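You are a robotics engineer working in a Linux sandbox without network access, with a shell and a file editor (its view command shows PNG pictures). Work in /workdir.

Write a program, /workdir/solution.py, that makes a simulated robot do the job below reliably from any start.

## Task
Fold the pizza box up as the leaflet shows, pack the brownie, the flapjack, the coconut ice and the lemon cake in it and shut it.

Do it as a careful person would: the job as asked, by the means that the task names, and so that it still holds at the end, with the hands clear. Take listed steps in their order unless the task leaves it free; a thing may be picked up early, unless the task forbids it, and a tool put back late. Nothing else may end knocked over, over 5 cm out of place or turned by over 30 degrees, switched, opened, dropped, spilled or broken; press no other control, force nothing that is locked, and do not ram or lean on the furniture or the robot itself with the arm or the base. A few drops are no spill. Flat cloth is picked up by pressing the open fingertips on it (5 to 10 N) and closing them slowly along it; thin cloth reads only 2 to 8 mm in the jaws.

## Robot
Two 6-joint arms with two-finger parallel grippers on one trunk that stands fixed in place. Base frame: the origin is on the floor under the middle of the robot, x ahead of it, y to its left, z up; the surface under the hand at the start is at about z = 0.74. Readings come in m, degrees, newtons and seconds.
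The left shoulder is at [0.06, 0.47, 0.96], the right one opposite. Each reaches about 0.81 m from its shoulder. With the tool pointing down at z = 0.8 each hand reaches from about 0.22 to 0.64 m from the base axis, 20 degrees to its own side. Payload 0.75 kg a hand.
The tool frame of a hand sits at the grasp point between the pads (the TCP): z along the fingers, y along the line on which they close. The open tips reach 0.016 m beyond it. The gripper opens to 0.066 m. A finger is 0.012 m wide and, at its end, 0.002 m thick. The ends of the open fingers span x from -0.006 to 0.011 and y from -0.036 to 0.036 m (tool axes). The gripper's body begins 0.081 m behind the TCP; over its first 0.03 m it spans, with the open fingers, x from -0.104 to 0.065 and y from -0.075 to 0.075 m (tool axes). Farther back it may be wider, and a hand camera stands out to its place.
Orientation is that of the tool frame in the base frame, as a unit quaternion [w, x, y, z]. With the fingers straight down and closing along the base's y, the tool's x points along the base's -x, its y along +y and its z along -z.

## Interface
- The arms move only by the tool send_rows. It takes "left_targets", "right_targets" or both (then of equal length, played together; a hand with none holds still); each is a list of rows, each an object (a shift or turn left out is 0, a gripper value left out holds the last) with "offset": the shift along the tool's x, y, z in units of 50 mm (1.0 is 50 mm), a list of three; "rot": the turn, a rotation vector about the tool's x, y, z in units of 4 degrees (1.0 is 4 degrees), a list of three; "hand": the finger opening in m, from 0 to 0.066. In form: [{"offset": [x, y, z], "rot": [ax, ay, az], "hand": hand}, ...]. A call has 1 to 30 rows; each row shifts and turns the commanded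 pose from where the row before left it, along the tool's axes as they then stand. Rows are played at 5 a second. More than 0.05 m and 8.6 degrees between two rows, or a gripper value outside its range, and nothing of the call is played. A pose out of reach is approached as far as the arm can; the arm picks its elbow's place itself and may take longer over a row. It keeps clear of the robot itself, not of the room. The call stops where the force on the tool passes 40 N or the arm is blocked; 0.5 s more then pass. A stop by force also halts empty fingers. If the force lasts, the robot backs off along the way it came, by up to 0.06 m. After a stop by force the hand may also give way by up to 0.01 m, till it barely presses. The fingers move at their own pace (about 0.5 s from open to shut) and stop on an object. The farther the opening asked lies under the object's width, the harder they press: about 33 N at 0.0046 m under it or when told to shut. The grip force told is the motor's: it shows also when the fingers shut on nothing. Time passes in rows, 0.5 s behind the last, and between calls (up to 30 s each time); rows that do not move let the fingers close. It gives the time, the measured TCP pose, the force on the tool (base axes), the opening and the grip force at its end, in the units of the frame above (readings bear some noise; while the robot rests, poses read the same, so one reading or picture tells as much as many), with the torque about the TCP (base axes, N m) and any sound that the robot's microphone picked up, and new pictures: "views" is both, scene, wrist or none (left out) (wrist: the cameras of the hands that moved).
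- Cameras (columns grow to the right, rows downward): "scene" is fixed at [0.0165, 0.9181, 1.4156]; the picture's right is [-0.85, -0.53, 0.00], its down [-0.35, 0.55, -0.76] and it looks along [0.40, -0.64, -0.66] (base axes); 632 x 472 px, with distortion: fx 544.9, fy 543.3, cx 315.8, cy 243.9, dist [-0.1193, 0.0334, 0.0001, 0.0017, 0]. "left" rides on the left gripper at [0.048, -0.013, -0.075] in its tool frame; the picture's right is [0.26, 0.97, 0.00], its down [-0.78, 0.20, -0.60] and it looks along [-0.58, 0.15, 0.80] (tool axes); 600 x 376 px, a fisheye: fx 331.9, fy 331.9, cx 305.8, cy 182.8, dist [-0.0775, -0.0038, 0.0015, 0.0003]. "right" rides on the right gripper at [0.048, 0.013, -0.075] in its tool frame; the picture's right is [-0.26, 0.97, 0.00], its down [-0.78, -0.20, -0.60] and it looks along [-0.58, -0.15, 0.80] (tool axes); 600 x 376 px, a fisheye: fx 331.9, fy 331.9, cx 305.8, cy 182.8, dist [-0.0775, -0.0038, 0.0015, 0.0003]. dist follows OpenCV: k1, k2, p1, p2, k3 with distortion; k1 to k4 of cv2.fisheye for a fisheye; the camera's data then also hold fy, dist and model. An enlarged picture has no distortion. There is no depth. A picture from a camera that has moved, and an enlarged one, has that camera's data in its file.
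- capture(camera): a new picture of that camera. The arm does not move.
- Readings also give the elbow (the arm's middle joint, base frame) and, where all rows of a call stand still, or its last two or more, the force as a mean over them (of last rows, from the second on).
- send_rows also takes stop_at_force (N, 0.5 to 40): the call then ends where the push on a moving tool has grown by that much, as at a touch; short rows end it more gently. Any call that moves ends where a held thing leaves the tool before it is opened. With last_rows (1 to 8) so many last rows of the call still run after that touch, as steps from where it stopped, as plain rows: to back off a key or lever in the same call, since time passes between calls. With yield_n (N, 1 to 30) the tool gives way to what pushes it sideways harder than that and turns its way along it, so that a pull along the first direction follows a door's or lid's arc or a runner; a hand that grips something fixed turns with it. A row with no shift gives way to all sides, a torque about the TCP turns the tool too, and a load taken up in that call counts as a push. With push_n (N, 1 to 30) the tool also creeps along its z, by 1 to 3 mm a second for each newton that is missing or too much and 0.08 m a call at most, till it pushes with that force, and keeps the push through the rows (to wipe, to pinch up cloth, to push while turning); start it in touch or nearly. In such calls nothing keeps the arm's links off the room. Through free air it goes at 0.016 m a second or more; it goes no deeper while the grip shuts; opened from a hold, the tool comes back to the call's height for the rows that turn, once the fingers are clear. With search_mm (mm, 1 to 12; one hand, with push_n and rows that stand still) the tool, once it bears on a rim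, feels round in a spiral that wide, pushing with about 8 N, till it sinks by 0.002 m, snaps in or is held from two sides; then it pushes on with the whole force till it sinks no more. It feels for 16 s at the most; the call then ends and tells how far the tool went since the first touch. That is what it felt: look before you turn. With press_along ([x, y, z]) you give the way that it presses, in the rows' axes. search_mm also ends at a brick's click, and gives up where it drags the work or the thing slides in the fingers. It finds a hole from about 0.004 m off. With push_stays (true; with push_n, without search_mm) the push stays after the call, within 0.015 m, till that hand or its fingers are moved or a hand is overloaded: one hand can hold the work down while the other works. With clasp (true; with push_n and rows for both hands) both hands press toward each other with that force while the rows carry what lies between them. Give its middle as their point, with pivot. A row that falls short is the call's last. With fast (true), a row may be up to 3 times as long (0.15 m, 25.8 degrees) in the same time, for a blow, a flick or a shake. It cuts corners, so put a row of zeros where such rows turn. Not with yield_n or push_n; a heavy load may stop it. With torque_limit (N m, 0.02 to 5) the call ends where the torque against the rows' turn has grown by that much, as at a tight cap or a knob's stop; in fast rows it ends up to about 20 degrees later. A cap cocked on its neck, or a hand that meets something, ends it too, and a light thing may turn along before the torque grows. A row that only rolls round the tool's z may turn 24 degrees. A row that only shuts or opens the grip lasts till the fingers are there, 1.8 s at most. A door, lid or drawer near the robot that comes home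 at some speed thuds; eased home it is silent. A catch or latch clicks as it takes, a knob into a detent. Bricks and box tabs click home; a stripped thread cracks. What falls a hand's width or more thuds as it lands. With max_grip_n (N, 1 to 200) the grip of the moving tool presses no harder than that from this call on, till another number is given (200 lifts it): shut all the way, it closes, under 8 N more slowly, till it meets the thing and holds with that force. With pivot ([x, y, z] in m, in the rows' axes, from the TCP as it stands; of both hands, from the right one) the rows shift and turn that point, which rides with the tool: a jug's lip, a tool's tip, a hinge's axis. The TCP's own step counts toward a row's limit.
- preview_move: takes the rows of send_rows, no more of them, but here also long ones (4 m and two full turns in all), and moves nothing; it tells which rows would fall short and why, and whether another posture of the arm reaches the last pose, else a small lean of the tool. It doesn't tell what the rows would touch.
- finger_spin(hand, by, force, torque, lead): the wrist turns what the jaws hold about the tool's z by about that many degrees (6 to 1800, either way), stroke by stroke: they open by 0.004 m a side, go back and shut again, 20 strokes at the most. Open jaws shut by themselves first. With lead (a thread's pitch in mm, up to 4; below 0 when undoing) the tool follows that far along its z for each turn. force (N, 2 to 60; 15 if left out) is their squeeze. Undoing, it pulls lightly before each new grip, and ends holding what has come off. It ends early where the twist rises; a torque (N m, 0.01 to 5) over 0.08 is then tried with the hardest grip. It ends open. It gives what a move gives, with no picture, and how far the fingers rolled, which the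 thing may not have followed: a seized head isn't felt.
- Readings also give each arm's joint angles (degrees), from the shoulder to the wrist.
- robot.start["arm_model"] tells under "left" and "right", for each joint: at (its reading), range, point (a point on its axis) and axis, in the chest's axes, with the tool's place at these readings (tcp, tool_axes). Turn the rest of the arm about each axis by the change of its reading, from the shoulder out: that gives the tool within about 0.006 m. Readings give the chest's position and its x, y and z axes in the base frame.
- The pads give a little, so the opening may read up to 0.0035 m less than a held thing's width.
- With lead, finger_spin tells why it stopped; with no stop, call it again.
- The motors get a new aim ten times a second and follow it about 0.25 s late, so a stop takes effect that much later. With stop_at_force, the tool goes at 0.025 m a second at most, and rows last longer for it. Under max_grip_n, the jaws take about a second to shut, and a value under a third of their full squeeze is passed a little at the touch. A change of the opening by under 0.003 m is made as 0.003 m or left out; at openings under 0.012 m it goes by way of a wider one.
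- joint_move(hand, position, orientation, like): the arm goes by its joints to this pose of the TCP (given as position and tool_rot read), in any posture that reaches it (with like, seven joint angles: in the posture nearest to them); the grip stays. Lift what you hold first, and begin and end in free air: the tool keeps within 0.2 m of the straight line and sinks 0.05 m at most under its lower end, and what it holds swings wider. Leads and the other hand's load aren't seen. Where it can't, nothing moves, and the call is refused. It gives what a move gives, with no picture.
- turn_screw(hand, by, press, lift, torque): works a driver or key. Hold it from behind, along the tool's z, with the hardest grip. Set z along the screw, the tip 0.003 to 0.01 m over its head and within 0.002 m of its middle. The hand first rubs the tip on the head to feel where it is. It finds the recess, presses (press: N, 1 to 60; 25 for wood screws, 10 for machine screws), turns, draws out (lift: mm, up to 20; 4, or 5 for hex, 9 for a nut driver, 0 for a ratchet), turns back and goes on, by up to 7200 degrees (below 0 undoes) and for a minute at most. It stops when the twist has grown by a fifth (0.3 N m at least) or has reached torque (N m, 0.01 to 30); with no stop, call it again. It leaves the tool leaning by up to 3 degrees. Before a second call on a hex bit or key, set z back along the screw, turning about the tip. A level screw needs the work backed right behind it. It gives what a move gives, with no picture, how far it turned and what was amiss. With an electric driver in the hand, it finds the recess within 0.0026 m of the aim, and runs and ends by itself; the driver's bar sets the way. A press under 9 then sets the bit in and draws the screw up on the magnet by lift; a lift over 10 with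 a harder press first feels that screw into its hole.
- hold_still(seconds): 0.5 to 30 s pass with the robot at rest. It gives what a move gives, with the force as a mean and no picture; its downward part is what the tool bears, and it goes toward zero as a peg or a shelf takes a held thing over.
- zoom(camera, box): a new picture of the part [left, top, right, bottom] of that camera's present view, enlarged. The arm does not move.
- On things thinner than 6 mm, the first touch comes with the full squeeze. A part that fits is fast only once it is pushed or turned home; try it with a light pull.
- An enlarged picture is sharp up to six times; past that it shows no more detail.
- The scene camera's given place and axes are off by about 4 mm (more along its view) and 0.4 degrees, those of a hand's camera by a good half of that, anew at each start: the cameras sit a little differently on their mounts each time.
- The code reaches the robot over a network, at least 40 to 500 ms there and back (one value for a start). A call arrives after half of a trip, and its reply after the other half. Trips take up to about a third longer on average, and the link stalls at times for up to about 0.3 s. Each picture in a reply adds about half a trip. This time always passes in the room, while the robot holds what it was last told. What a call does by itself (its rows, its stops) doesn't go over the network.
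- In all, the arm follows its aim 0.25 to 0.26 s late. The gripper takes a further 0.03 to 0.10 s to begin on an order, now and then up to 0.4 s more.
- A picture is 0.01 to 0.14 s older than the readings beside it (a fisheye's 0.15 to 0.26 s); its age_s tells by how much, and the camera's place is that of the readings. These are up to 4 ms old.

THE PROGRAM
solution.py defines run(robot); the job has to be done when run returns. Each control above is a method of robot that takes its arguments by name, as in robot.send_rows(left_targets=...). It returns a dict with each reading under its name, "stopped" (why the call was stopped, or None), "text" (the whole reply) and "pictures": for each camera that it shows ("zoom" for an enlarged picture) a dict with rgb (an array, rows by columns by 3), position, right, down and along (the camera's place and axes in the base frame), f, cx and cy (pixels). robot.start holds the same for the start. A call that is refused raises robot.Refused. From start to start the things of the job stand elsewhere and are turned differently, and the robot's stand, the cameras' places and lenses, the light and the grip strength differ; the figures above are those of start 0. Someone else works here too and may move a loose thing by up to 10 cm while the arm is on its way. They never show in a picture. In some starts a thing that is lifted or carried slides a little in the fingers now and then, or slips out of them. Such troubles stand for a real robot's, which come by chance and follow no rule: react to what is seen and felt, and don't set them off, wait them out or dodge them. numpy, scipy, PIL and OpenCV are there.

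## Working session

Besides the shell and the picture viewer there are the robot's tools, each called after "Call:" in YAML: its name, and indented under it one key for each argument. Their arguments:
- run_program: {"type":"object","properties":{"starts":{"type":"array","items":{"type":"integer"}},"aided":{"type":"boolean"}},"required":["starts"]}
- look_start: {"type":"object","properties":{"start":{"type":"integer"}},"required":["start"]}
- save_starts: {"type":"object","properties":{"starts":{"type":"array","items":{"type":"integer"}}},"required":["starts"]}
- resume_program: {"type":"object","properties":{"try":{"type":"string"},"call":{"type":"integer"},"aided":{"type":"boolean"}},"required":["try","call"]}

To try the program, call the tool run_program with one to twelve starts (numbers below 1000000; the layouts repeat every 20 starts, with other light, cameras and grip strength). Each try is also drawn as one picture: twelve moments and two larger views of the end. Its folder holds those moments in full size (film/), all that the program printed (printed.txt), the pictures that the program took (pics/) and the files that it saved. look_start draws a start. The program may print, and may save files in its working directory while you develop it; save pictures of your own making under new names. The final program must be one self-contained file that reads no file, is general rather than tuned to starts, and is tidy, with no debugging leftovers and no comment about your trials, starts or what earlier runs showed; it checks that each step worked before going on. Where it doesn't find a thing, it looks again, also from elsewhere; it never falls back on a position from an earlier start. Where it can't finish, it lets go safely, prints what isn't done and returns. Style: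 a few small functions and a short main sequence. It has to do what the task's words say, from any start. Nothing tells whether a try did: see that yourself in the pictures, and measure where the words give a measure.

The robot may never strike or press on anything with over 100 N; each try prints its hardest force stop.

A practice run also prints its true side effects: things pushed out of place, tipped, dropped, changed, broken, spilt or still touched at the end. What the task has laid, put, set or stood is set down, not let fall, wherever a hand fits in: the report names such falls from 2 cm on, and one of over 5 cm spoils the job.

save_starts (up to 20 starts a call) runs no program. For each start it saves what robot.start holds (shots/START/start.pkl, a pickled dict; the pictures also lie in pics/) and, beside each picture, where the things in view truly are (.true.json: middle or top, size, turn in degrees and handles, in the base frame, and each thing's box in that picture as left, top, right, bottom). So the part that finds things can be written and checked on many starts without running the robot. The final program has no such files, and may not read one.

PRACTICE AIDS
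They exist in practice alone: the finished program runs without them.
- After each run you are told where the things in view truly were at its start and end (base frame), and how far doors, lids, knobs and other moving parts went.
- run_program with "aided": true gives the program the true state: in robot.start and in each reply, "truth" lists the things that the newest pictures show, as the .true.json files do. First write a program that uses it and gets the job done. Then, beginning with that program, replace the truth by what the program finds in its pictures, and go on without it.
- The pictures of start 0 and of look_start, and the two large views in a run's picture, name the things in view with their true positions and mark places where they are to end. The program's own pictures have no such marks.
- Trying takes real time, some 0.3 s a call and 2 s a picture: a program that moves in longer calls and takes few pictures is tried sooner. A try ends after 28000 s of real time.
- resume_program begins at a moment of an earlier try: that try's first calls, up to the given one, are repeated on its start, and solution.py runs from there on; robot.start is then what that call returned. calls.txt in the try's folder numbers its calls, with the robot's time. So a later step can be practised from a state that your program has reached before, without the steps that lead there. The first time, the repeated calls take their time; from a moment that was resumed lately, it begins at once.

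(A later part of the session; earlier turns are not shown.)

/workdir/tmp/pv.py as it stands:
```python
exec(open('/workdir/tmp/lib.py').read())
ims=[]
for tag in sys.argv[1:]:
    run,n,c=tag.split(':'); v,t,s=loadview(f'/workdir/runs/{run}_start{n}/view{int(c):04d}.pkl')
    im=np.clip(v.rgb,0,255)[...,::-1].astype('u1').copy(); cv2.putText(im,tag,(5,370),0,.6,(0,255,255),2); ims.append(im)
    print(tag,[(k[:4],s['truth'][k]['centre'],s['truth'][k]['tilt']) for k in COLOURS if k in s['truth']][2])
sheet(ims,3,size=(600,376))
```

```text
truly, parts that move: pizza box left side turns from 90 (shut) to 0 (open) degrees: 0 at the start, 0 to 134.6 on the way, 89.6 at the end; pizza box left front ear turns from 90 (shut) to 0 (open) degrees: -0 at the start, -3 to 142 on the way, 89.6 at the end; pizza box left back ear turns from 90 (shut) to 0 (open) degrees: 0 at the start, -0.7 to 162.4 on the way, 93.9 at the end; pizza box front wall turns from 90 (shut) to 0 (open) degrees: -0 at the start, -1.5 to 91.7 on the way, 89.7 at the end; pizza box wall top turns from 90 (shut) to 0 (open) degrees: -0 at the start, -0.3 to 79.5 on the way, 74.7 at the end; pizza box inner wall turns from 90 (shut) to 0 (open) degrees: 0 at the start, 0 to 150.7 on the way, 104.2 at the end; pizza box back wall turns from 90 (shut) to 0 (open) degrees: -0 at the start, -1.5 to 90.7 on the way, 88.1 at the end; pizza box right side turns from 90 (shut) to 0 (open) degrees: 0 at the start, 0 to 137 on the way, 89.6 at the end

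start 248: the program ran to its end; ended at 1536 s after 1021 calls; force stops 0; side effects: none; picture: runs/084_start248/film.png
truly, at the start (base frame, m): pizza box middle [0.421, 0.142, 0.741], turned 13.0 degrees; brownie middle [0.452, -0.242, 0.759], turned 157.0 degrees; pizza box inside top [0.421, 0.144, 0.743], turned 13.0 degrees; flapjack middle [0.531, -0.275, 0.759], turned 158.0 degrees; coconut ice middle [0.49, -0.15, 0.759], turned 161.0 degrees; lemon cake middle [0.57, -0.183, 0.759], turned 157.0 degrees; square cake slab middle [0.511, -0.212, 0.744], turned 157.0 degrees; pizza box left side middle [0.312, 0.116, 0.741], turned to 0.0 degrees (shut 90.0, open 0.0); pizza box left front ear middle [0.339, 0.002, 0.741], turned to -0.0 degrees (shut 90.0, open 0.0); pizza box front wall middle [0.448, 0.028, 0.741], turned to -0.0 degrees (shut 90.0, open 0.0); pizza box left back ear middle [0.286, 0.23, 0.741], turned to 0.0 degrees (shut 90.0, open 0.0); pizza box wall top middle [0.454, 0.0, 0.741], turned to -0.0 degrees (shut 90.0, open 0.0); pizza box back wall middle [0.395, 0.256, 0.741], turned to -0.0 degrees (shut 90.0, open 0.0); pizza box inner wall middle [0.461, -0.028, 0.741], turned to 0.0 degrees (shut 90.0, open 0.0); pizza box right side middle [0.531, 0.167, 0.741], turned to 0.0 degrees (shut 90.0, open 0.0); pizza box right front ear middle [0.557, 0.053, 0.741], turned to -0.0 degrees (shut 90.0, open 0.0)
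truly, at the end (base frame, m): pizza box middle [0.354, 0.02, 0.741], turned -1.0 degrees; pizza box inside top [0.354, 0.022, 0.743], turned -1.0 degrees; square cake slab middle [0.511, -0.212, 0.744], turned 157.0 degrees; pizza box wall top middle [0.352, -0.068, 0.793], turned to 75.3 degrees (shut 90.0, open 0.0); pizza box front wall middle [0.352, -0.071, 0.767], turned to 89.8 degrees (shut 90.0, open 0.0); pizza box back wall middle [0.356, 0.113, 0.767], turned to 87.7 degrees (shut 90.0, open 0.0); pizza box inner wall middle [0.352, -0.065, 0.769], turned to 104.9 degrees (shut 90.0, open 0.0)
truly, parts that move: pizza box left side turns from 90 (shut) to 0 (open) degrees: 0 at the start, 0 to 135.4 on the way, 89.5 at the end; pizza box left front ear turns from 90 (shut) to 0 (open) degrees: -0 at the start, -2 to 142.1 on the way, 89.6 at the end; pizza box front wall turns from 90 (shut) to 0 (open) degrees: -0 at the start, -4.9 to 90.8 on the way, 89.8 at the end; pizza box left back ear turns from 90 (shut) to 0 (open) degrees: 0 at the start, -2 to 163.1 on the way, 89.6 at the end; pizza box wall top turns from 90 (shut) to 0 (open) degrees: -0 at the start, -0.3 to 81.6 on the way, 75.3 at the end; pizza box back wall turns from 90 (shut) to 0 (open) degrees: -0 at the start, -0.9 to 90.7 on the way, 87.7 at the end; pizza box inner wall turns from 90 (shut) to 0 (open) degrees: 0 at the start, -0.2 to 149 on the way, 104.9 at the end; pizza box right side turns from 90 (shut) to 0 (open) degrees: 0 at the start, 0 to 140.1 on the way, 89.5 at the end

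start 249: the program ran to its end; ended at 1671 s after 1081 calls; force stops 0; side effects: none; picture: runs/084_start249/film.png
truly, at the start (base frame, m): pizza box middle [0.35, 0.13, 0.741], turned -1.0 degrees; brownie middle [0.331, -0.233, 0.759], turned 129.0 degrees; pizza box inside top [0.35, 0.132, 0.743], turned -1.0 degrees; flapjack middle [0.385, -0.299, 0.759], turned 130.0 degrees; coconut ice middle [0.408, -0.169, 0.759], turned 133.0 degrees; lemon cake middle [0.463, -0.236, 0.759], turned 130.0 degrees; square cake slab middle [0.397, -0.234, 0.744], turned 129.0 degrees; pizza box front wall middle [0.347, 0.013, 0.741], turned to -0.0 degrees (shut 90.0, open 0.0); pizza box wall top middle [0.346, -0.016, 0.741], turned to -0.0 degrees (shut 90.0, open 0.0); pizza box inner wall middle [0.346, -0.045, 0.741], turned to 0.0 degrees (shut 90.0, open 0.0); pizza box left front ear middle [0.235, 0.015, 0.741], turned to -0.0 degrees (shut 90.0, open 0.0); pizza box right front ear middle [0.459, 0.01, 0.741], turned to -0.0 degrees (shut 90.0, open 0.0); pizza box left side middle [0.238, 0.133, 0.741], turned to 0.0 degrees (shut 90.0, open 0.0); pizza box right side middle [0.462, 0.127, 0.741], turned to 0.0 degrees (shut 90.0, open 0.0); pizza box back wall middle [0.352, 0.247, 0.741], turned to -0.0 degrees (shut 90.0, open 0.0); pizza box left back ear middle [0.24, 0.249, 0.741], turned to 0.0 degrees (shut 90.0, open 0.0)
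truly, at the end (base frame, m): pizza box middle [0.336, 0.038, 0.741], turned -9.0 degrees; pizza box inside top [0.336, 0.04, 0.743], turned -9.0 degrees; square cake slab middle [0.397, -0.234, 0.744], turned 129.0 degrees; feeding bottle middle [0.44, -0.68, 0.793], turned -90.0 degrees; pizza box back wall middle [0.35, 0.13, 0.767], turned to 87.7 degrees (shut 90.0, open 0.0); pizza box wall top middle [0.323, -0.049, 0.793], turned to 74.3 degrees (shut 90.0, open 0.0); pizza box front wall middle [0.322, -0.053, 0.767], turned to 89.8 degrees (shut 90.0, open 0.0); pizza box inner wall middle [0.323, -0.046, 0.769], turned to 105.8 degrees (shut 90.0, open 0.0); feeding bottle middle [0.44, -0.77, 0.793], turned -110.0 degrees; pizza box lid middle [0.337, 0.045, 0.789], turned to 94.5 degrees (shut 90.0, open 0.0); pizza box left lid wing middle [0.257, 0.054, 0.769], turned to 95.2 degrees (shut 90.0, open 0.0); pizza box left side middle [0.25, 0.051, 0.767], turned to 89.6 degrees (shut 90.0, open 0.0)
truly, parts that move: pizza box front wall turns from 90 (shut) to 0 (open) degrees: -0 at the start, -0.8 to 91.9 on the way, 89.8 at the end; pizza box wall top turns from 90 (shut) to 0 (open) degrees: -0 at the start, -0.2 to 80.1 on the way, 74.3 at the end; pizza box inner wall turns from 90 (shut) to 0 (open) degrees: 0 at the start, -0.5 to 154.6 on the way, 105.8 at the end; pizza box left front ear turns from 90 (shut) to 0 (open) degrees: -0 at the start, -8.3 to 141.5 on the way, 89.6 at the end; pizza box right front ear turns from 90 (shut) to 0 (open) degrees: -0 at the start, -5.2 to 138.5 on the way, 89.6 at the end; pizza box left side turns from 90 (shut) to 0 (open) degrees: 0 at the start, 0 to 138.6 on the way, 89.6 at the end; pizza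 box right side turns from 90 (shut) to 0 (open) degrees: 0 at the start, 0 to 137.1 on the way, 89.6 at the end; pizza box back wall turns from 90 (shut) to 0 (open) degrees: -0 at the start, -0.7 to 90.7 on the way, 87.7 at the end
```

```bash
cd /workdir; for d in runs/084_start*; do echo -n "${d: -3} "; tail -5 $d/log.txt | grep seen | tail -1 | cut -c1-150; done; S=raise ./sum.sh | sed 's/cake \(....\) seen [0-9]* [-0-9,]* /\1 /g; s/MOVED [a-z ]*\[[^]]*\] \[[^]]*\] [-0-9.]* /M/g' | grep -v "^ raise\|^ shut" | cut -c1-330; grep -h "STOP " runs/084_start*/log.txt | grep -v "held thing" | cut -c1-110
```

```text
230   seen 1034 [316,44,-1] e3,2,0 n161,0 F=90 T=74(+4) I=106(-6) B=88 lid=94(-7) fl=84(-26) NS=90 nw=98(-5) nf=90 nb=90(+7) FS=90 fw=88(+5) ff=90 fb=90(+
231   seen 1064 [315,43,-1] e0,1,1 n209,0 F=90 T=76 I=103 B=88 lid=94(-7) fl=85(-27) NS=90 nw=93 nf=90 nb=91(+6) FS=90 fw=97(-4) ff=90 fb=90(+7)
232   seen 1041 [288,120,1] e2,0,0 n139,0 F=90 T=75 I=104 B=88 lid=94 fl=86 NS=90 nw=88(+5) nf=90 nb=90(+7) FS=90 fw=90 ff=90 fb=90(+7)
233   seen 1039 [317,40,-3] e-2,4,1 n156,0 F=90 T=76 I=103 B=88 lid=94(-7) fl=86(-28) NS=90 nw=99(-6) nf=90 nb=90(+7) FS=90 fw=88(+5) ff=90 fb=90(+7)
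234   seen 997 [315,47,0] e2,1,0 n218,0 F=90 T=75 I=104 B=88 lid=94(-7) fl=85(-27) NS=90 nw=91 nf=90 nb=90(+7) FS=90 fw=95 ff=90 fb=90(+7)
235   seen 1065 [342,175,0] e8,0,-1 n154,0 F=90 T=77 I=102 B=88 lid=94 fl=85(-55) NS=90 nw=90 nf=90 nb=90(+8) FS=90 fw=91 ff=90 fb=90(+7)
237   seen 1099 [316,42,-1] e3,2,0 n195,0 F=90 T=77 I=102 B=88 lid=94(-7) fl=86(-28) NS=90 nw=94 nf=90 nb=90(+7) FS=90 fw=89(+4) ff=90 fb=90(+7)
238   seen 1113 [362,17,-1] e0,0,0 n190,0 F=90 T=76 I=104 B=88 lid=94(-7) fl=84(-26) NS=90 nw=92 nf=90 nb=90(+8) FS=90 fw=90 ff=90 fb=90(+7)
242   seen 1041 [307,59,0] e7,-6,0 n144,0 F=90 T=79 I=100 B=88 lid=94 fl=85 NS=90 nw=89(+4) nf=90 nb=90(+7) FS=90 fw=91 ff=90 fb=90(+7)
243   seen 1051 [326,86,0] e2,3,1 n131,0 F=90 T=75 I=104 B=88 lid=93 fl=86 NS=90 nw=98(-5) nf=90 nb=94 FS=90 fw=90 ff=90 fb=93(+4)
248   seen 1020 [354,20,-1] e5,-1,0 n178,0 F=90 T=75 I=105(-4) B=88 lid=94(-7) fl=84(-26) NS=90 nw=93 nf=90 nb=90(+7) FS=90 fw=91 ff=90 fb=90(+7)
249   seen 1080 [336,38,-9] e5,-1,0 n190,0 F=90 T=74(+4) I=106(-5) B=88 lid=94 fl=84 NS=90 nw=95 nf=90 nb=90(+7) FS=90 fw=91 ff=90 fb=90(+7)

#230
 pack: > [317,50,-1] brow e5,-3,2 M0 brow e3,-1,0 flap e5,-3,2 M0 flap e2,-1,0 coco e5,-3,0 M0 coco e2,-1,0 lemo e5,-2,0 M0 lemo e3,-2,0 @987
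#231
 pack: > [316,50,-1] brow e0,0,4 M1 brow e-1,-1,0 flap e-1,0,1 M1 flap e-2,2,-5 coco e0,0,0 M0 coco e-2,-1,0 lemo e-1,0,0 M0 lemo e-2,0,0 @1018
#232
 pack: > [288,121,0] room-2,11 M0 brow e2,-2,2 brow e2,-1,0 M1 brow e1,-1,-2 flap e1,-1,1 M0 flap e2,2,2 coco e2,-2,0 M1 coco e3,0,2 lemo e2,-2,0 M0 lemo e3,-2,2 @993
#233
 pack: > [321,45,-1] brow e3,5,2 M1 brow e-2,1,0 flap e4,4,2 M0 flap e-2,3,0 coco e4,6,2 M0 coco e0,4,0 lemo e4,4,2 M1 lemo e0,10,0 @993
#234
 pack: > [315,48,-1] brow e0,-3,2 M0 brow e2,-3,3 flap e1,-4,1 M0 flap e2,-1,0 coco e1,-1,1 M0 coco e2,-4,2 lemo e6,-2,0 M0 lemo e2,7,2 @949
#235
 pack: > [263,138,0] > [301,115,-24] brow e9,1,-1 M1 brow e8,-1,-1 flap e7,4,1 flap e8,3,2 M1 flap e8,4,-1 > M0 M0 [341,175,0] coco e7,-2,0 M1 coco e7,0,-2 lemo e8,-2,0 M1 lemo e8,-2,-2 @1015
#237
 pack: > [315,46,-1] brow e3,-4,-1 M1 brow e4,-3,0 M0 M0 flap e4,-5,0 flap e3,-3,1 M1 flap e3,-4,0 coco e5,-4,2 M1 coco e4,-1,-2 lemo e6,-5,2 M1 lemo e4,-3,2 @1055
#238
 pack: > [363,20,0] brow e-2,-1,-2 M1 brow e-2,1,0 flap e-1,1,0 M1 flap e-3,1,0 coco e0,-1,0 M1 coco e-2,-1,-2 lemo e-1,-1,0 M1 lemo e-2,8,-2 @1068
#242
 pack: > [312,67,1] brow e1,0,0 brow e2,-1,0 M0 brow e10,-2,0 flap e0,-2,-2 flap e1,-3,-2 M0 flap e10,-3,-2 coco e1,-1,0 coco e1,-1,0 M0 coco e9,4,-2 lemo e0,-2,0 lemo e0,-2,-2 M1 lemo e9,10,-2 @994
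#243
 pack: > [328,86,0] brow e-1,3,0 M2 brow e3,2,-2 flap e7,0,2 M1 flap e1,1,0 coco e2,3,0 M0 coco e1,3,2 lemo e3,3,0 M0 lemo e1,2,2 @1008
#248
 pack: > [354,22,-1] brow e8,-3,2 M1 brow e5,-3,0 flap e7,-2,4 M1 flap e5,-1,0 coco e5,-3,1 M1 coco e6,-3,2 lemo e4,-4,2 M0 lemo e6,-4,2 @974
#249
 pack: > [337,48,-8] brow e8,-7,0 M1 brow e4,-4,0 flap e6,-5,0 M0 flap e4,-4,-1 coco e9,-8,0 coco e8,-7,0 M0 coco e5,-6,-1 lemo e6,-7,2 M3 lemo e5,-5,0 @1030
  STOP 95 stopped in row 1 (left hand): the force on the tool passed its limit at 40 N (the readings
  STOP 731 stopped in row 1 (left hand): the force on the tool passed its limit at 40 N (the readings
  STOP 810 stopped in row 1 (left hand): the force on the tool passed its limit at 40 N (the readings
  STOP 179 stopped in row 1 (left hand): the force on the tool passed its limit at 44 N (the readings
  STOP 710 stopped in row 1 (left hand): the force on the tool passed its limit at 42 N (the readings
  STOP 702 stopped in row 1 (left hand): the force on the tool passed its limit at 43 N (the readings
```

```bash
cd /workdir && cat dev/see.py dev/cal.py
```

```text
# ------------------------------------------------------------------ the box as hinged panels
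def mirrored(half):
    return half + [(-u, v) for u, v in half[::-1]]


def make_panels():
    """name: (parent, middle of its crease, direction from the crease outward, outline), all as laid flat."""
    panels = {
        'floor': (None, (0, 0), 0, mirrored([(86.5, -91.6), (86.5, 91.6)])),
        'front': ('floor', (0, -91.6), -90, mirrored([(88.5, -142.6), (88.5, -91.6)])),
        'top': ('front', (0, -142.6), -90, mirrored([(84.5, -149.3), (84.5, -142.6)])),
        'inner': ('top', (0, -149.3), -90, mirrored([(31, -198), (32, -201), (64, -201), (65, -198), (82, -198),
                                                     (84.5, -149.3)])),
        'back': ('floor', (0, 91.6), 90, mirrored([(87, 91.6), (87, 143)])),
        'lid': ('back', (0, 143), 90, mirrored([(81.6, 143), (81.6, 316)])),
        'flap': ('lid', (0, 316), 90, mirrored([(78, 316), (66.5, 358.5)]))}
    wing = [(81.6, 150), (91, 151.5), (99, 156), (108, 166), (117, 179), (126, 196), (126, 293), (81.6, 309.5)]
    ear = [(90, 88.3), (136.5, 88.3), (136.5, 127), (126, 147.5), (90, 147.5)]
    for name, s in (('near', -1), ('far', 1)):
        outline = [(86.5 * s, -88.3), (138 * s, -88.3), (138 * s, 88.3), (86.5 * s, 88.3)]
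        panels[f'{name} side'] = ('floor', (86.5 * s, 0), 90 - 90 * s, outline)
        panels[f'{name} wing'] = ('lid', (81.6 * s, 245), 90 - 90 * s, [(u * s, v) for u, v in wing])
        for end, e in (('front', -1), ('back', 1)):
            panels[f'{name} {end} ear'] = (f'{name} side', (113 * s, 88.3 * e), 90 * e, [(u * s, v * e) for u, v in ear])
    return panels


def edge_points(outline):
    """Points along an outline in the card's middle plane, with their outward normals."""
    corners = np.c_[outline, np.full(len(outline), 1.5)]
    sense = np.sign(cv2.contourArea(np.float32(outline), True))
    found = [(a + (b - a) * s / norm(b - a), sense * np.cross(b - a, Z) / norm(b - a))
             for a, b in zip(corners, np.roll(corners, -1, 0)) for s in np.arange(3, norm(b - a) - 2, 4)]
    return np.array(found).transpose(1, 0, 2)


PANELS = make_panels()
NAMES = list(PANELS)
EDGES = [edge_points(outline) for *_, outline in PANELS.values()]
EDGE_OWNER = np.concatenate([np.full(edge.shape[1], i) for i, edge in enumerate(EDGES)])
EDGE_POINT, EDGE_NORMAL = np.concatenate(EDGES, 1)


class Box:
    """Where the box lies (x, y, yaw) and how far each of its creases is folded.

    `doubts` tells how unsure some of the folds are, `outcomes` what else the last step may have led to,
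    and `finished` holds the folds that are to change no more."""

    def __init__(self, place, folds=None):
        self.place, self.folds = np.array(place, float), dict(folds or dict.fromkeys(NAMES, 0.0))
        self.doubts, self.outcomes, self.finished = {}, [], {}

    def bent(self, folds):
        return Box(self.place, {**self.folds, **folds})

    def guesses(self):
        return [self.bent(folds) for folds in ({}, *self.outcomes)]

    def expect(self, name, fold, doubt):
        self.folds[name], self.doubts[name] = fold, doubt

    def finish(self, folds):
        self.finished.update(folds)
        self.folds.update(folds)

    def axes(self):
        return rot(Z, self.place[2])

    def at(self, u, v, z=0):
        return vec(*self.place[:2], 0) + self.axes() @ vec(u, v, z)

    def frames(self):
        """For each panel, the turn and shift that take it from the flat blank into the world."""
        frames = {None: (self.axes(), self.at(0, 0))}
        for name, (parent, crease, outward, _) in PANELS.items():
            (R, t), pivot = frames[parent], vec(*crease, 1.5)
            fold = rot(vec(sin(outward), -cos(outward), 0), self.folds[name])
            frames[name] = R @ fold, t + R @ (pivot - fold @ pivot)
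        return [np.array([frames[name][k] for name in NAMES]) for k in (0, 1)]

    def point(self, name, u, v, z=1.5):
        """Where the point (u, v, z) of the flat blank now is, on the named panel."""
        R, t = (part[NAMES.index(name)] for part in self.frames())
        return R @ vec(u, v, z) + t

    def top(self):
        return max(guess.edges(Z)[0][:, 2].max() for guess in self.guesses())

    def edges(self, eye, which=slice(None)):
        """Edge points as they show from `eye`, their outward normals and the directions they run in."""
        R, t = (part[EDGE_OWNER[which]] for part in self.frames())
        p, out = np.einsum('nij,nj->ni', R, EDGE_POINT[which]) + t, np.einsum('nij,nj->ni', R, EDGE_NORMAL[which])
        face = R[:, :, 2] * np.sign(np.sum(R[:, :, 2] * (eye - p), 1))[:, None]
        return p + 1.5 * face * (np.sum(out * (eye - p), 1) < 0)[:, None], out, np.cross(face, out)

    def covers(self, eye, points):
        """Whether the rays from `eye` through the points meet the box."""
        hit = np.zeros(len(points), bool)
        for (*_, outline), R, t in zip(PANELS.values(), *self.frames()):
            o, d = (eye - t) @ R, (points - eye) @ R
            s = (1.5 - o[2]) / (d[:, 2] + 1e-9)
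            corners = cv2.convexHull(np.float32(outline))[:, 0]
            a, b = np.roll(corners, -1, 0) - corners, (o + s[:, None] * d)[:, None, :2] - corners
            hit |= (s > 0) & np.all(a[:, 0] * b[..., 1] > a[:, 1] * b[..., 0], 1)
        return hit

    def outline(self, eye):
        """The edge points on the box's silhouette from `eye`, and unit steps from them away from the box."""
        p, out, along = self.edges(eye)
        away = np.cross(along, p - eye)
        away *= (np.sign(np.sum(away * out, 1)) / norm(away))[:, None]
        inside, outside, farther = self.covers(eye, np.concatenate([p + s * away for s in (-3.5, 1.2, 7)])).reshape(3, -1)
        which = np.flatnonzero(inside & ~outside & ~farther)
        which = which[np.unique(np.round(90 * (p[which] - eye) / norm(p[which] - eye)[:, None]), True, axis=0)[1]]
        return which, p[which], away[which]


# ------------------------------------------------------------------ seeing the box
TABLE_COLOUR = vec(122, 149, 168)


class View:
    """A hand camera's picture. `kind` is 2 on card and -2 on the table, 1 or -1 where it may be one of them, else 0."""

    def __init__(self, picture, hand):
        self.picture, self.hand, self.q = picture, hand, hand.q.copy()
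        self.develop()

    def develop(self):
        """Apply the hand's calibration as it now stands."""
        self.eye, self.axes = self.hand.camera(self.q, self.hand.offsets, self.hand.mount_error)
        raw, smooth = self.picture['rgb'], lambda image: cv2.GaussianBlur(np.float32(image), (0, 0), 0.7)
        burnt = raw > 251
        self.rgb = smooth(raw * np.where(burnt.sum(2, keepdims=True) > 1, 1, self.hand.gains))
        self.contrast = self.rgb[..., 0] + 20 * smooth(burnt[..., 0]) - self.rgb[..., 2]
        self.warmth = self.contrast / (self.rgb.sum(2) + 60)
        self.kind = np.float32(np.digitize(self.warmth, (-0.04, 0.025, 0.08, 0.115)) - 2)
        self.kind[(self.kind == -1) & (abs(self.rgb[..., 1] - 130) > 60)] = 0

    def balance(self):
        """Take the camera's colour cast from the table, if the picture shows enough of it."""
        table = self.rgb[(self.kind < -1) & (self.rgb[..., 1] > 70)]
        if len(table) > 25000:
            gains = self.hand.gains * TABLE_COLOUR / np.median(table, 0)
            self.hand.gains = gains / gains.mean()
            self.develop()
        return self

    def project(self, points, nudge=np.zeros(6)):
        """Pixels of world points; `nudge` shifts and turns the camera about the hand's fingertips."""
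        pivot = self.eye + self.axes @ vec(0, 30, 100)
        d = ((points - pivot - nudge[:3]) @ rot(nudge[3:]) + pivot - self.eye) @ self.axes
        r, c = norm(d[..., :2]) + 1e-9, self.picture
        t = np.minimum(np.arctan2(r, d[..., 2]), 1.5)
        t = t * np.polyval([*c['dist'][3::-1], 1], t * t) / r
        return d[..., :2] * t[..., None] * (c['f'], c['fy']) + (c['cx'], c['cy'])

    def sample(self, image, pixels, order=1):
        return ndimage.map_coordinates(image, [pixels[..., 1], pixels[..., 0]], order=order)

    def agreement(self, box):
        """How many points of the box's silhouette have card just inside and table just outside, and how many have not."""
        _, p, away = box.outline(self.eye)
        blur = norm(p - self.eye)[:, None] / 160
        deep, inside, outside, beyond = (self.sample(self.kind, self.project(p + (s + np.sign(s) * blur) * away), 0)
                                         for s in (-3, -1.5, 1.5, 3))
        on_table = (self.hand.table_end - self.eye[0]) * (self.eye[2] - p[:, 2]) > (p[:, 0] - self.eye[0]) * self.eye[2]
        return np.sum((inside > 0) & (outside < 0)), np.sum((deep < -1) & (inside < -1) | (outside > 1) & (beyond > 1) & on_table)

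    def score(self, box):
        return np.subtract(*self.agreement(box))

    def search(self, box, reach, spin):
        """The box at the best of a grid of places around its own."""
        _, p, away = box.outline(self.eye)
        steps = np.arange(-reach, reach + 1, 10.0)
        shifts = np.stack(np.meshgrid(steps, steps, [0]), -1).reshape(-1, 1, 3)
        centre, best = box.at(0, 0), (-np.inf, 0)
        for turn in np.arange(-spin, spin + 1, 3.0):
            inside, outside = (self.sample(self.kind, self.project(
                (p[::4] + s * away[::4] - centre) @ rot(Z, turn).T + centre + shifts), 0) for s in (-9, 9))
            scores = np.sum((inside > 0) & (outside < 0), 1) - 0.5 * np.sum((inside < -1) | (outside > 1), 1)
            if scores.max() > best[0]:
                best = scores.max(), vec(*shifts[scores.argmax(), 0, :2], turn)
        return Box(box.place + best[1], box.folds)

    def edge_offsets(self, pixels, normals, reach):
        """Distances along the normals to the nearest change from card to table (NaN where there is none)."""
        steps = np.arange(-reach - 3, reach + 3.1, 0.5)
        line = pixels[:, None] + steps[:, None] * normals[:, None]
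        contrast, kind = self.sample(self.contrast, line), self.sample(self.kind, line, 0)
        slope = contrast[:, 4:-8] - contrast[:, 8:-4]
        strength = np.where((kind[:, :-12] > 0) & (kind[:, 12:] < 0), slope, 0) * (1 - 0.3 * abs(steps[6:-6]) / reach)
        rows, best = np.arange(len(pixels)), np.clip(strength.argmax(1), 1, slope.shape[1] - 2)
        before, at, after = (slope[rows, best + k] for k in (-1, 0, 1))
        fine = np.clip(0.5 * (before - after) / np.minimum(before - 2 * at + after, -1e-3), -1, 1)
        return np.where(strength[rows, best] > 10, steps[6:-6][best] + 0.5 * fine, np.nan)

    def fit(self, box, place_sd, camera_sd, fold_sd):
        """Fit the box's place, its folds and the camera to the silhouette.

        Returns the fitted box, the camera's nudge, the covariance and the number of edge points that agree."""
        names = list(fold_sd)
        sd = np.r_[np.repeat(place_sd, (2, 1)), np.repeat(camera_sd, 3), [fold_sd[name] for name in names]]
        x = np.zeros(len(sd))
        model = lambda x: Box(box.place + x[:3], {**box.folds, **{n: box.folds[n] + d for n, d in zip(names, x[9:])}})
        for reach in (30, 20, 12, 7, 4, 3):
            which, p, away = model(x).outline(self.eye)
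            pixels = self.project(p, x[3:9])
            normals = self.project(p + away, x[3:9]) - pixels
            normals /= norm(normals)[:, None] + 1e-9
            offsets = self.edge_offsets(pixels, normals, reach)
            which, pixels, normals, offsets = (a[np.isfinite(offsets)] for a in (which, pixels, normals, offsets))
            J = np.transpose([np.sum((self.project(model(y).edges(self.eye, which)[0], y[3:9]) - pixels) * normals, 1)
                              for y in x + 1e-4 * np.eye(len(x))]) / 1e-4
            step, scale = np.zeros(len(x)), max(0.6, reach / 6)
            for _ in range(10):
                weight = 0.3 / (scale ** 2 + (offsets - J @ step) ** 2)
                information = J.T @ (J * weight[:, None]) + np.diag(sd ** -2.0)
                step = np.linalg.solve(information, J.T @ (weight * offsets) - x / sd ** 2)
            x = x + step
        return model(x), x[3:9], np.linalg.inv(information), np.sum(abs(offsets - J @ step) < 1.2)

    def refold(self, box, name, doubt):
        """The box with one fold at the angle, near its own, that matches the picture best."""
        trials = [(box.bent({name: box.folds[name] + change}), change)
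                  for change in np.arange(-3 * doubt, 3 * doubt + 1, 4) if box.folds[name] + change > -20]
        return max(trials, key=lambda trial: self.score(trial[0]) - (trial[1] / doubt) ** 2)[0]

    def match(self, guess, doubts):
        """The box near `guess` that fits the picture best, and how unsure its folds then are."""
        seen = self.fit(guess, (8, 3), (0.5, 0.15), {})[0]
        for name in (name for name, doubt in doubts.items() if doubt > 8):
            seen = self.refold(seen, name, doubts[name])
        seen, _, covariance, _ = self.fit(seen, (8, 3), (0.5, 0.15), doubts)
        return seen, dict(zip(doubts, np.sqrt(np.diag(covariance)[9:])))

    def follow(self, box, reach=60, spin=12):
        """Bring the box's place and folds up to date, if the picture shows it well; tells whether it does."""
        guesses = [(guess, 5) for guess in box.guesses()]
        found = [self.search(guess, reach, spin) for guess, _ in guesses]
        guesses += [(guess, 0) for guess in found if norm((guess.place - box.place) * (1, 1, 3)) > 11]
        for least_doubt, tolerance in ((2, 0.12), (9, 0.3)):
            doubts = {name: max(least_doubt, box.doubts.get(name, 0)) for name in NAMES if box.folds[name] > 5 or name in box.doubts}
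            fits = [(*self.match(guess, doubts), favour) for guess, favour in guesses]
            seen, doubts, _ = max(fits, key=lambda fit: self.score(fit[0]) + fit[2])
            agreeing, against = self.agreement(seen)
            if agreeing >= 30 and against <= tolerance * agreeing:
                box.place, box.folds, box.outcomes = seen.place, {**seen.folds, **box.finished}, []
                box.doubts = {name: max(3.5, doubts[name]) for name in box.doubts}
                return True
        return False


# ------------------------------------------------------------------ calibration
# Viewpoints: x and y from the box's middle, z, then yaw, lean and the direction of the lean.
SURVEY = {'left': [(-100, 110, 170, 0, 0, 0), (-40, 220, 130, -90, 0, 0), (-10, 320, 150, -120, 20, 90),
                   (-50, 100, 120, -90, 35, 0), (20, 100, 120, -90, 35, 180), (-50, 0, 130, 0, 30, 90),
                   (-50, 40, 130, 90, 10, 90), (-50, 200, 140, 90, 30, 90), (-80, 260, 140, 0, 25, -90)],
          'right': [(-80, -250, 200, 60, 10, -110), (-40, -260, 130, 90, 0, 0), (-80, -170, 130, 0, 30, -90),
                    (-50, -150, 130, -90, 40, -110), (0, -220, 150, 130, 20, 180), (-120, -220, 140, 45, 20, 0)]}
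LEAFLET_SLOPE = 0.36


def look_from(hand, box, p, R):
    """Look from p or near it: within reach, and no farther out than the blank shows the table to be clear."""
    points = p + hull(OPEN) @ R.T
    p[0] = max(240, p[0] - max(0, np.max(points[:, 0] - LEAFLET_SLOPE * points[:, 2]) - max(450, box.place[0] + 100)))
    spots = np.linspace(p, vec(min(p[0], 330), 380 * hand.side, p[2]), 20)
    hand.travel(spots[np.minimum(slack(posture(hand.side, spots, R)), 6).argmax()], R, OPEN)
    return hand.look().balance()


def sighting(view, box):
    """The camera's pose in the box frame, measured in one picture of the flat blank, with its covariance."""
    _, nudge, covariance, support = view.fit(box, (0.01, 0.01), (20, 5), {})
    pivot, R = view.eye + view.axes @ vec(0, 30, 100) + nudge[:3], rot(nudge[3:]) @ view.axes
    noise = covariance[3:9, 3:9] + np.diag(np.repeat([0.9, 0.2], 3) ** 2)
    B = box.axes()
    return view, (pivot - box.at(0, 0)) @ B, B.T @ R, np.linalg.inv(np.linalg.cholesky(noise)), support


def adjust(hands, box, sightings):
    """Find the joint offsets, camera mounts and box place that explain the sightings; returns their misfits."""
    def misfits(x):
        B, errors = rot(Z, x[2]), []
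        for view, pivot, R, whiten, _ in sightings:
            eye, axes = view.hand.camera(view.q, *x[3:].reshape(2, 2, 6)[hands.index(view.hand)])
            shift = B @ pivot + vec(*x[:2], 0) - eye - axes @ vec(0, 30, 100)
            errors.append(whiten @ np.r_[shift, rotvec(B @ R @ axes.T)])
        return np.reshape(errors, (-1, 6))

    sd = np.tile(np.repeat([2.5, 2.5, 0.3], (6, 3, 3)), 2)
    x = np.r_[box.place, np.ravel([(hand.offsets, hand.mount_error) for hand in hands])]
    x = least_squares(lambda x: np.r_[misfits(x).ravel(), x[3:] / sd], x, loss='soft_l1', f_scale=2, ftol=1e-4).x
    box.place = x[:3]
    for hand, (offsets, mount_error) in zip(hands, x[3:].reshape(2, 2, 6)):
        hand.offsets, hand.mount_error = offsets, mount_error
    return norm(misfits(x))


def calibrate(hands):
    """Find the flat blank and use it as a target for both arms and their cameras; returns it and the pictures."""
    for y in (240, 140, 340):
        for hand in hands:
            hand.offsets, hand.mount_error = np.zeros(6), np.zeros(6)
        hands[0].travel(vec(270, y, 260), tool(0), OPEN)
        views, sightings, misfits = [hands[0].look().balance()], [], vec()
        box = views[0].search(Box((350, 200, 0)), 200, 45)
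        for hand in hands:
            for x, y, z, *attitude in SURVEY[hand.name]:
                with suppress(Stopped):
                    views.append(look_from(hand, box, box.at(0, 0) + (x, y, z), tool(*attitude)))
                    best = max((sighting(views[-1], seen) for seen in (box, views[-1].search(box, 50, 9))), key=lambda s: s[-1])
                    sightings += [best] * int(best[-1] > 40)
                    misfits = adjust(hands, box, sightings)
            hand.park()
        if np.sum(misfits < 6) >= 13:
            return box, views
    raise Trouble('the flat box is not to be seen clearly')
```

```bash
cd /workdir && cat tmp/s1.py; for d in runs/084_start*; do echo -n "${d: -3} "; sed -n '/^--- shut/,$p' $d/log.txt | grep "seen\|UNSEEN" | tail -3 | sed 's/F=.*B=/B=/; s/NS=.*//; s/\[.*\] e[^ ]*//' | tr '\n' '|'; echo; done
```

```text
exec(open('/workdir/tmp/lib.py').read())
for d in sorted(glob.glob('/workdir/runs/07[1256789]_start*/ck_shut_lid.pkl')):
    b=loadbench(d); f=sorted(glob.glob(os.path.dirname(d)+'/view*'))[-2:]
    out=[]
    v,t,s=loadview(f[0]); box=made(Box,{'outcomes':[],'finished':{},**s['box']})
    for g in f:
        v=loadview(g)[0]; ok=v.follow(box); out.append(f"{int(ok)} {box.folds['back']:.0f}+{box.folds['lid']:.0f}={box.folds['back']+box.folds['lid']:.1f} fl{box.folds['flap']:.0f} z{v.eye[2]:.0f}")
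    print(d[14:26],f"was {b.box.folds['back']+b.box.folds['lid']:.1f}",*out,sep=' | ')
230   seen 1005  n75,3 B=91 lid=66(+4) fl=51(+9) |  seen 1031  n201,0 B=88 lid=94(-9) fl=84(-26) |  seen 1034  n161,0 B=88 lid=94(-7) fl=84(-26) |
231   seen 1036  n85,0 B=91 lid=68 fl=52 |  seen 1061  n176,0 B=88 lid=94(-9) fl=85(-27) |  seen 1064  n209,0 B=88 lid=94(-7) fl=85(-27) |
232   seen 1012  n77,0 B=91 lid=68 fl=50(+4) |  seen 1038  n158,0 B=88 lid=94 fl=86 |  seen 1041  n139,0 B=88 lid=94 fl=86 |
233   seen 1009  n73,0 B=91 lid=68 fl=50(+5) |  seen 1036  n207,0 B=88 lid=94(-10) fl=86(-28) |  seen 1039  n156,0 B=88 lid=94(-7) fl=86(-28) |
234   seen 967  n70,0 B=91 lid=65 fl=50(+4) |  seen 994  n181,0 B=88 lid=94(-9) fl=85(-27) |  seen 997  n218,0 B=88 lid=94(-7) fl=85(-27) |
235   seen 1034  n60,5 B=91 lid=68(+5) fl=50(+5) |  seen 1062  n182,0 B=88 lid=94 fl=85(-55) |  seen 1065  n154,0 B=88 lid=94 fl=85(-55) |
237   seen 1072  n81,0 B=91 lid=68 fl=53 |  seen 1096  n169,0 B=88 lid=94(-10) fl=86(-28) |  seen 1099  n195,0 B=88 lid=94(-7) fl=86(-28) |
238   seen 1085  n84,0 B=91 lid=71 fl=50 |  seen 1110  n201,0 B=88 lid=94(-9) fl=84(-26) |  seen 1113  n190,0 B=88 lid=94(-7) fl=84(-26) |
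242   seen 1011  n78,0 B=91 lid=68 fl=54 |  seen 1038  n181,0 B=88 lid=94 fl=85 |  seen 1041  n144,0 B=88 lid=94 fl=85 |
243   seen 1024  n83,0 B=91 lid=68 fl=50(+4) |  seen 1048  n153,0 B=88 lid=93 fl=86 |  seen 1051  n131,0 B=88 lid=93 fl=86 |
248   seen 990  n79,0 B=91 lid=68 fl=50 |  seen 1017  n200,0 B=88 lid=94(-9) fl=84(-26) |  seen 1020  n178,0 B=88 lid=94(-7) fl=84(-26) |
249   seen 1050  n82,0 B=91 lid=68 fl=49 |  seen 1077  n178,0 B=88 lid=94 fl=84 |  seen 1080  n190,0 B=88 lid=94 fl=84 |
```

```bash
cd /workdir && cat tmp/v2.py; sed -i 's/07\[1256789\]/08[4-9]/' tmp/s1.py; cd tmp; python3 s1.py; python3 pv.py 084:230:1031 084:230:1034 084:232:1038 084:232:1041
```

```text
exec(open('/workdir/tmp/lib.py').read())
def show(tag):
    run,n,c=tag.split(':'); v,t,s=loadview(f'/workdir/runs/{run}_start{n}/view{int(c):04d}.pkl'); b=made(Box,{'outcomes':[],'finished':{},**s['box']})
    fits=[]; old=View.agreement
    def ag(box): r=old(v,box); fits.append((box,r)); return r
    v.agreement=ag; ok=v.follow(b,*((0,0) if s['name']=='right' else ())); seen,n=fits[-1]
    im=np.clip(v.rgb,0,255)[...,::-1].astype('u1').copy()
    _,p,away=seen.outline(v.eye); i,o=(v.sample(v.kind,v.project(p+k*away),0) for k in (-3,3))
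    for (x,y),a,b_ in zip(v.project(p),i,o):
        col=(0,255,0) if a>0 and b_<0 else (0,0,255) if a<0 else (255,0,255) if b_>0 else (255,255,255)
        cv2.circle(im,(int(round(x)),int(round(y))),1 if col[1] else 2,col,-1)
    cv2.putText(im,f'{tag} {ok} {ints(n)}',(5,370),0,.6,(0,255,255),2); return im
tags=sys.argv[1:]
if not tags or tags[0].isdigit():
    R=[r for r in pickle.load(open('/workdir/tmp/v1.pkl','rb')) if not r['ok']]
    tags=[r['tag'] for r in R[int(tags[0])::max(1,len(R)//12)]][:12]
sheet([show(t) for t in tags],4,size=(450,282))
084_start230 | was 177.4 | 1 90+85=175.0 fl58 z360 | 1 90+87=177.4 fl58 z216
084_start231 | was 177.4 | 1 90+85=174.8 fl58 z362 | 1 90+87=177.4 fl58 z215
084_start232 | was 183.3 | 1 89+93=182.2 fl86 z366 | 1 90+93=183.3 fl86 z221
084_start233 | was 178.1 | 1 90+85=174.9 fl58 z359 | 1 90+88=178.1 fl58 z214
084_start234 | was 177.7 | 1 90+85=175.6 fl58 z362 | 1 91+87=177.7 fl58 z217
084_start235 | was 181.9 | 1 90+92=181.9 fl31 z360 | 1 90+92=181.9 fl31 z216
084_start237 | was 177.1 | 1 90+85=174.2 fl58 z362 | 1 90+87=177.1 fl58 z216
084_start238 | was 176.9 | 1 89+85=174.4 fl58 z360 | 1 89+88=176.9 fl58 z215
084_start242 | was 181.7 | 1 89+93=181.7 fl86 z357 | 1 89+93=181.7 fl86 z213
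084_start243 | was 183.0 | 1 89+93=182.1 fl86 z361 | 1 90+93=183.0 fl86 z215
084_start248 | was 177.2 | 1 90+85=174.7 fl58 z363 | 1 90+87=177.2 fl58 z217
084_start249 | was 182.9 | 1 90+93=182.7 fl86 z364 | 1 90+93=182.9 fl86 z221
084:230:1031 ('coco', [0.282, 0.081, 0.754], 0)
084:230:1034 ('coco', [0.282, 0.081, 0.754], 0)
084:232:1038 ('coco', [0.318, 0.151, 0.754], 0)
084:232:1041 ('coco', [0.318, 0.151, 0.754], 0)
```

View /workdir/tmp/a.png

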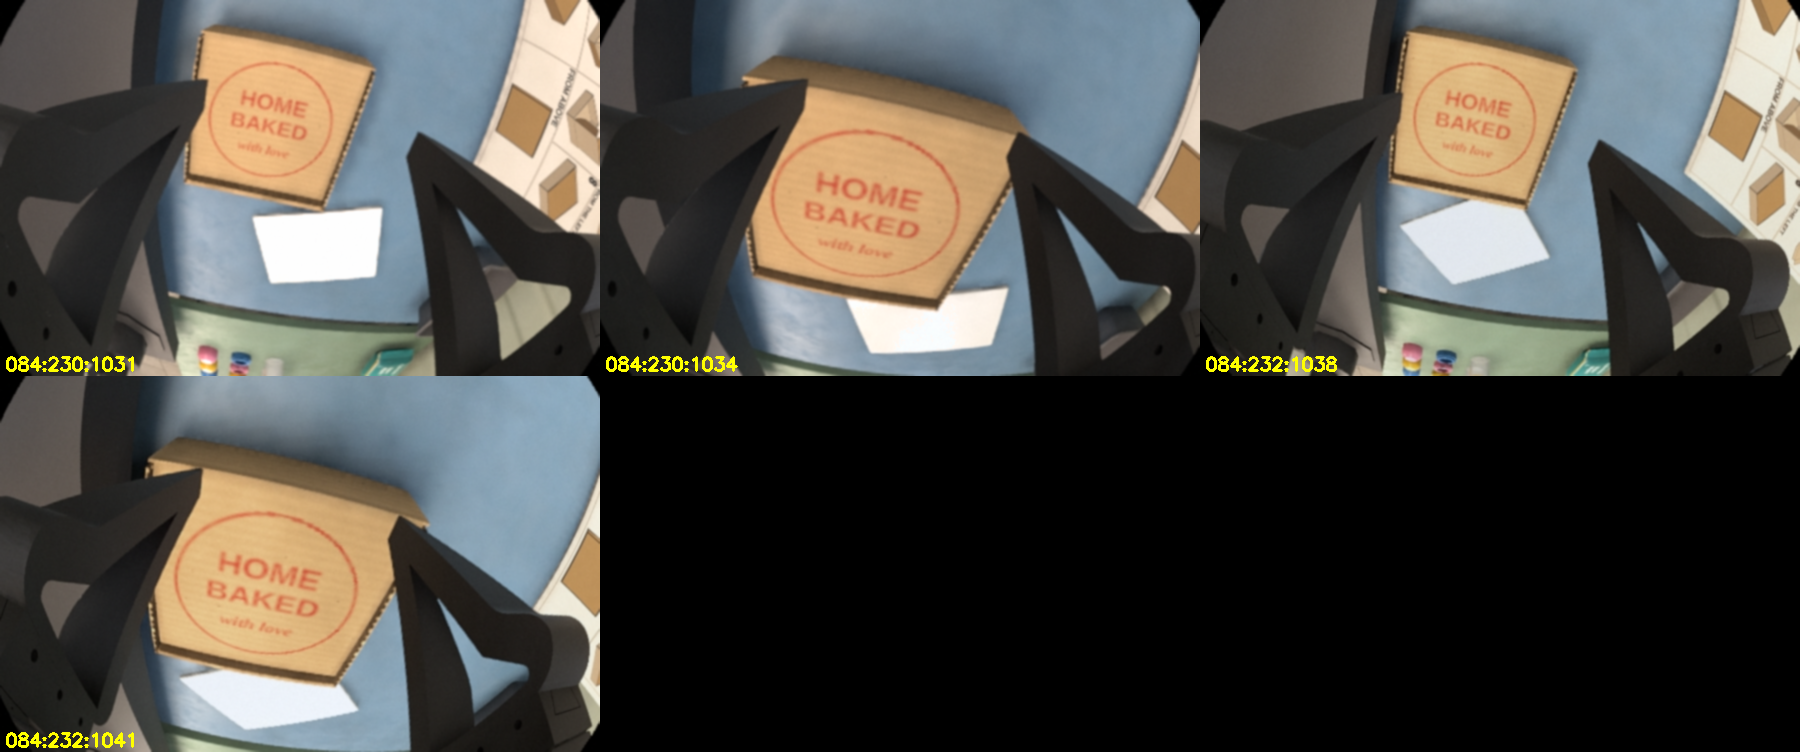

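```bash
cd /workdir && for d in runs/0{72,75,76,84}_start*; do grep -H "MOVED" $d/log.txt | grep -v "0\.\(8[0-9]*\|79[0-9]*\)\] \[" | cut -c6-120; done | head -40; sed -n '/^--- pack/,/^--- shut/p' runs/084_start237/log.txt | grep -B6 -A9 -m1 "MOVED flapjack \[0.49" | cut -c1-110
```

```text
072_start161/log.txt:  MOVED flapjack [0.436, -0.011, 0.759] [0.477, -0.022, 0.759] -7.0 0
072_start161/log.txt:  MOVED flapjack [0.477, -0.022, 0.759] [0.529, -0.036, 0.759] -8.0 0
072_start162/log.txt:  MOVED brownie [0.356, 0.097, 0.754] [0.36, 0.112, 0.754] -16.0 0
072_start162/log.txt:  MOVED flapjack [0.294, 0.114, 0.754] [0.298, 0.128, 0.754] -16.0 0
072_start162/log.txt:  MOVED coconut ice [0.341, 0.033, 0.754] [0.345, 0.047, 0.754] -17.0 0
072_start162/log.txt:  MOVED lemon cake [0.274, 0.058, 0.754] [0.278, 0.072, 0.754] -16.0 0
072_start162/log.txt:  MOVED brownie [0.36, 0.112, 0.754] [0.356, 0.095, 0.754] -15.0 0
072_start162/log.txt:  MOVED flapjack [0.298, 0.128, 0.754] [0.293, 0.11, 0.754] -15.0 0
072_start162/log.txt:  MOVED coconut ice [0.345, 0.048, 0.754] [0.342, 0.03, 0.754] -15.0 0
072_start162/log.txt:  MOVED lemon cake [0.278, 0.072, 0.754] [0.274, 0.054, 0.754] -15.0 0
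072_start166/log.txt:  MOVED brownie [0.276, 0.073, 0.754] [0.274, 0.088, 0.754] 8.0 0
072_start166/log.txt:  MOVED flapjack [0.339, 0.079, 0.754] [0.337, 0.094, 0.754] 8.0 0
072_start166/log.txt:  MOVED coconut ice [0.283, 0.008, 0.754] [0.281, 0.022, 0.754] 8.0 0
072_start166/log.txt:  MOVED lemon cake [0.348, 0.017, 0.754] [0.346, 0.031, 0.754] 8.0 0
072_start166/log.txt:  MOVED brownie [0.274, 0.088, 0.754] [0.276, 0.074, 0.754] 9.0 0
072_start166/log.txt:  MOVED flapjack [0.337, 0.094, 0.754] [0.339, 0.081, 0.754] 9.0 0
072_start166/log.txt:  MOVED coconut ice [0.281, 0.023, 0.754] [0.284, 0.008, 0.754] 9.0 0
072_start166/log.txt:  MOVED lemon cake [0.346, 0.032, 0.754] [0.349, 0.018, 0.754] 8.0 0
072_start178/log.txt:  MOVED brownie [0.325, 0.009, 0.754] [0.323, -0.007, 0.754] 173.0 0
072_start178/log.txt:  MOVED flapjack [0.39, 0.005, 0.754] [0.388, -0.011, 0.754] -97.0 0
072_start178/log.txt:  MOVED coconut ice [0.336, 0.069, 0.754] [0.334, 0.053, 0.754] 172.0 0
072_start178/log.txt:  MOVED lemon cake [0.398, 0.063, 0.754] [0.395, 0.046, 0.754] 173.0 0
072_start178/log.txt:  MOVED brownie [0.323, -0.007, 0.754] [0.326, 0.008, 0.754] 173.0 0
072_start178/log.txt:  MOVED flapjack [0.388, -0.011, 0.754] [0.391, 0.004, 0.754] -97.0 0
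072_start178/log.txt:  MOVED coconut ice [0.334, 0.053, 0.754] [0.337, 0.069, 0.754] 173.0 0
072_start178/log.txt:  MOVED lemon cake [0.395, 0.047, 0.754] [0.398, 0.063, 0.754] 173.0 0
072_start178/log.txt:  MOVED brownie [0.327, 0.009, 0.754] [0.324, -0.006, 0.754] 173.0 0
072_start178/log.txt:  MOVED flapjack [0.391, 0.005, 0.754] [0.389, -0.01, 0.754] -96.0 0
072_start178/log.txt:  MOVED coconut ice [0.337, 0.07, 0.754] [0.334, 0.055, 0.754] 173.0 0
072_start178/log.txt:  MOVED lemon cake [0.399, 0.064, 0.754] [0.396, 0.05, 0.754] 174.0 0
072_start179/log.txt:  MOVED flapjack [0.385, -0.155, 0.759] [0.419, -0.14, 0.759] 60.0 0
072_start179/log.txt:  MOVED flapjack [0.419, -0.14, 0.759] [0.447, -0.128, 0.759] 60.0 0
072_start179/log.txt:  MOVED brownie [0.38, 0.078, 0.754] [0.343, 0.015, 0.754] -29.0 0
072_start179/log.txt:  MOVED flapjack [0.325, 0.111, 0.754] [0.287, 0.047, 0.754] -30.0 0
072_start179/log.txt:  MOVED coconut ice [0.349, 0.026, 0.754] [0.313, -0.037, 0.754] 60.0 0
072_start179/log.txt:  MOVED lemon cake [0.29, 0.053, 0.754] [0.253, -0.01, 0.754] -30.0 0
072_start179/log.txt:  MOVED brownie [0.343, 0.01, 0.754] [0.396, 0.177, 0.755] 1.0 1
072_start179/log.txt:  MOVED flapjack [0.287, 0.041, 0.754] [0.332, 0.177, 0.756] 0.0 1
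072_start179/log.txt:  MOVED coconut ice [0.312, -0.043, 0.754] [0.395, 0.116, 0.755] 90.0 1
072_start179/log.txt:  MOVED lemon cake [0.252, -0.016, 0.754] [0.33, 0.11, 0.756] 0.0 1
l#965 @318,107,219 e2,-1,2 F1,-1,1 M-4,-1 a-1,1 g66.1/0
l#966 @318,107,219 e2,-1,1 F1,-1,0 M0,-1 a-1,1 g66.1/0
  seen 967 [315,46,-1] e3,0,0 n138,0 F=90 T=78 I=101 B=38 fl=54(+5) NS=89 nw=95 nf=90 nb=97 FS=89 fw=89(+4) ff
  room 20 52 ['right',24,0]
l#968 @280,410,270 e1,-3,3 F2,-1,1 M-2,-6 a0,0 g66.1/0
r#969 @502,-214,110 e-2,-1,-2 F-5,-3,-1 M-3,-3 a-3,3 g66.1/0
  MOVED flapjack [0.499, -0.211, 0.759] [0.475, -0.224, 0.759] -126.0 0
r#970 @502,-214,47 e0,1,0 F1,0,0 M-4,1 a0,1 g66.1/0
  MOVED flapjack [0.475, -0.224, 0.759] [0.437, -0.244, 0.759] -127.0 0
r#971 @502,-214,47 e0,1,-1 F2,1,2 M-5,2 a1,1 g66.1/0
  cake flap seen 972 441,-249,19,52 e4,-5,0
r#973 @502,-213,46 e0,0,-1 F1,0,1 M-5,2 a0,0 g66.1/0
r#974 @502,-213,46 e0,0,-1 F2,0,0 M-4,0 a0,0 g66.1/0
r#975 @507,-217,125 e0,-1,0 F0,0,-1 M3,-1 a-1,0 g66.1/0
r#976 @280,-410,210 e2,0,0 F2,0,1 M4,3 a-1,-3 g66.1/0
l#977 @319,106,219 e-1,0,1 F-2,2,0 M8,3 a-1,0 g66.1/0
```

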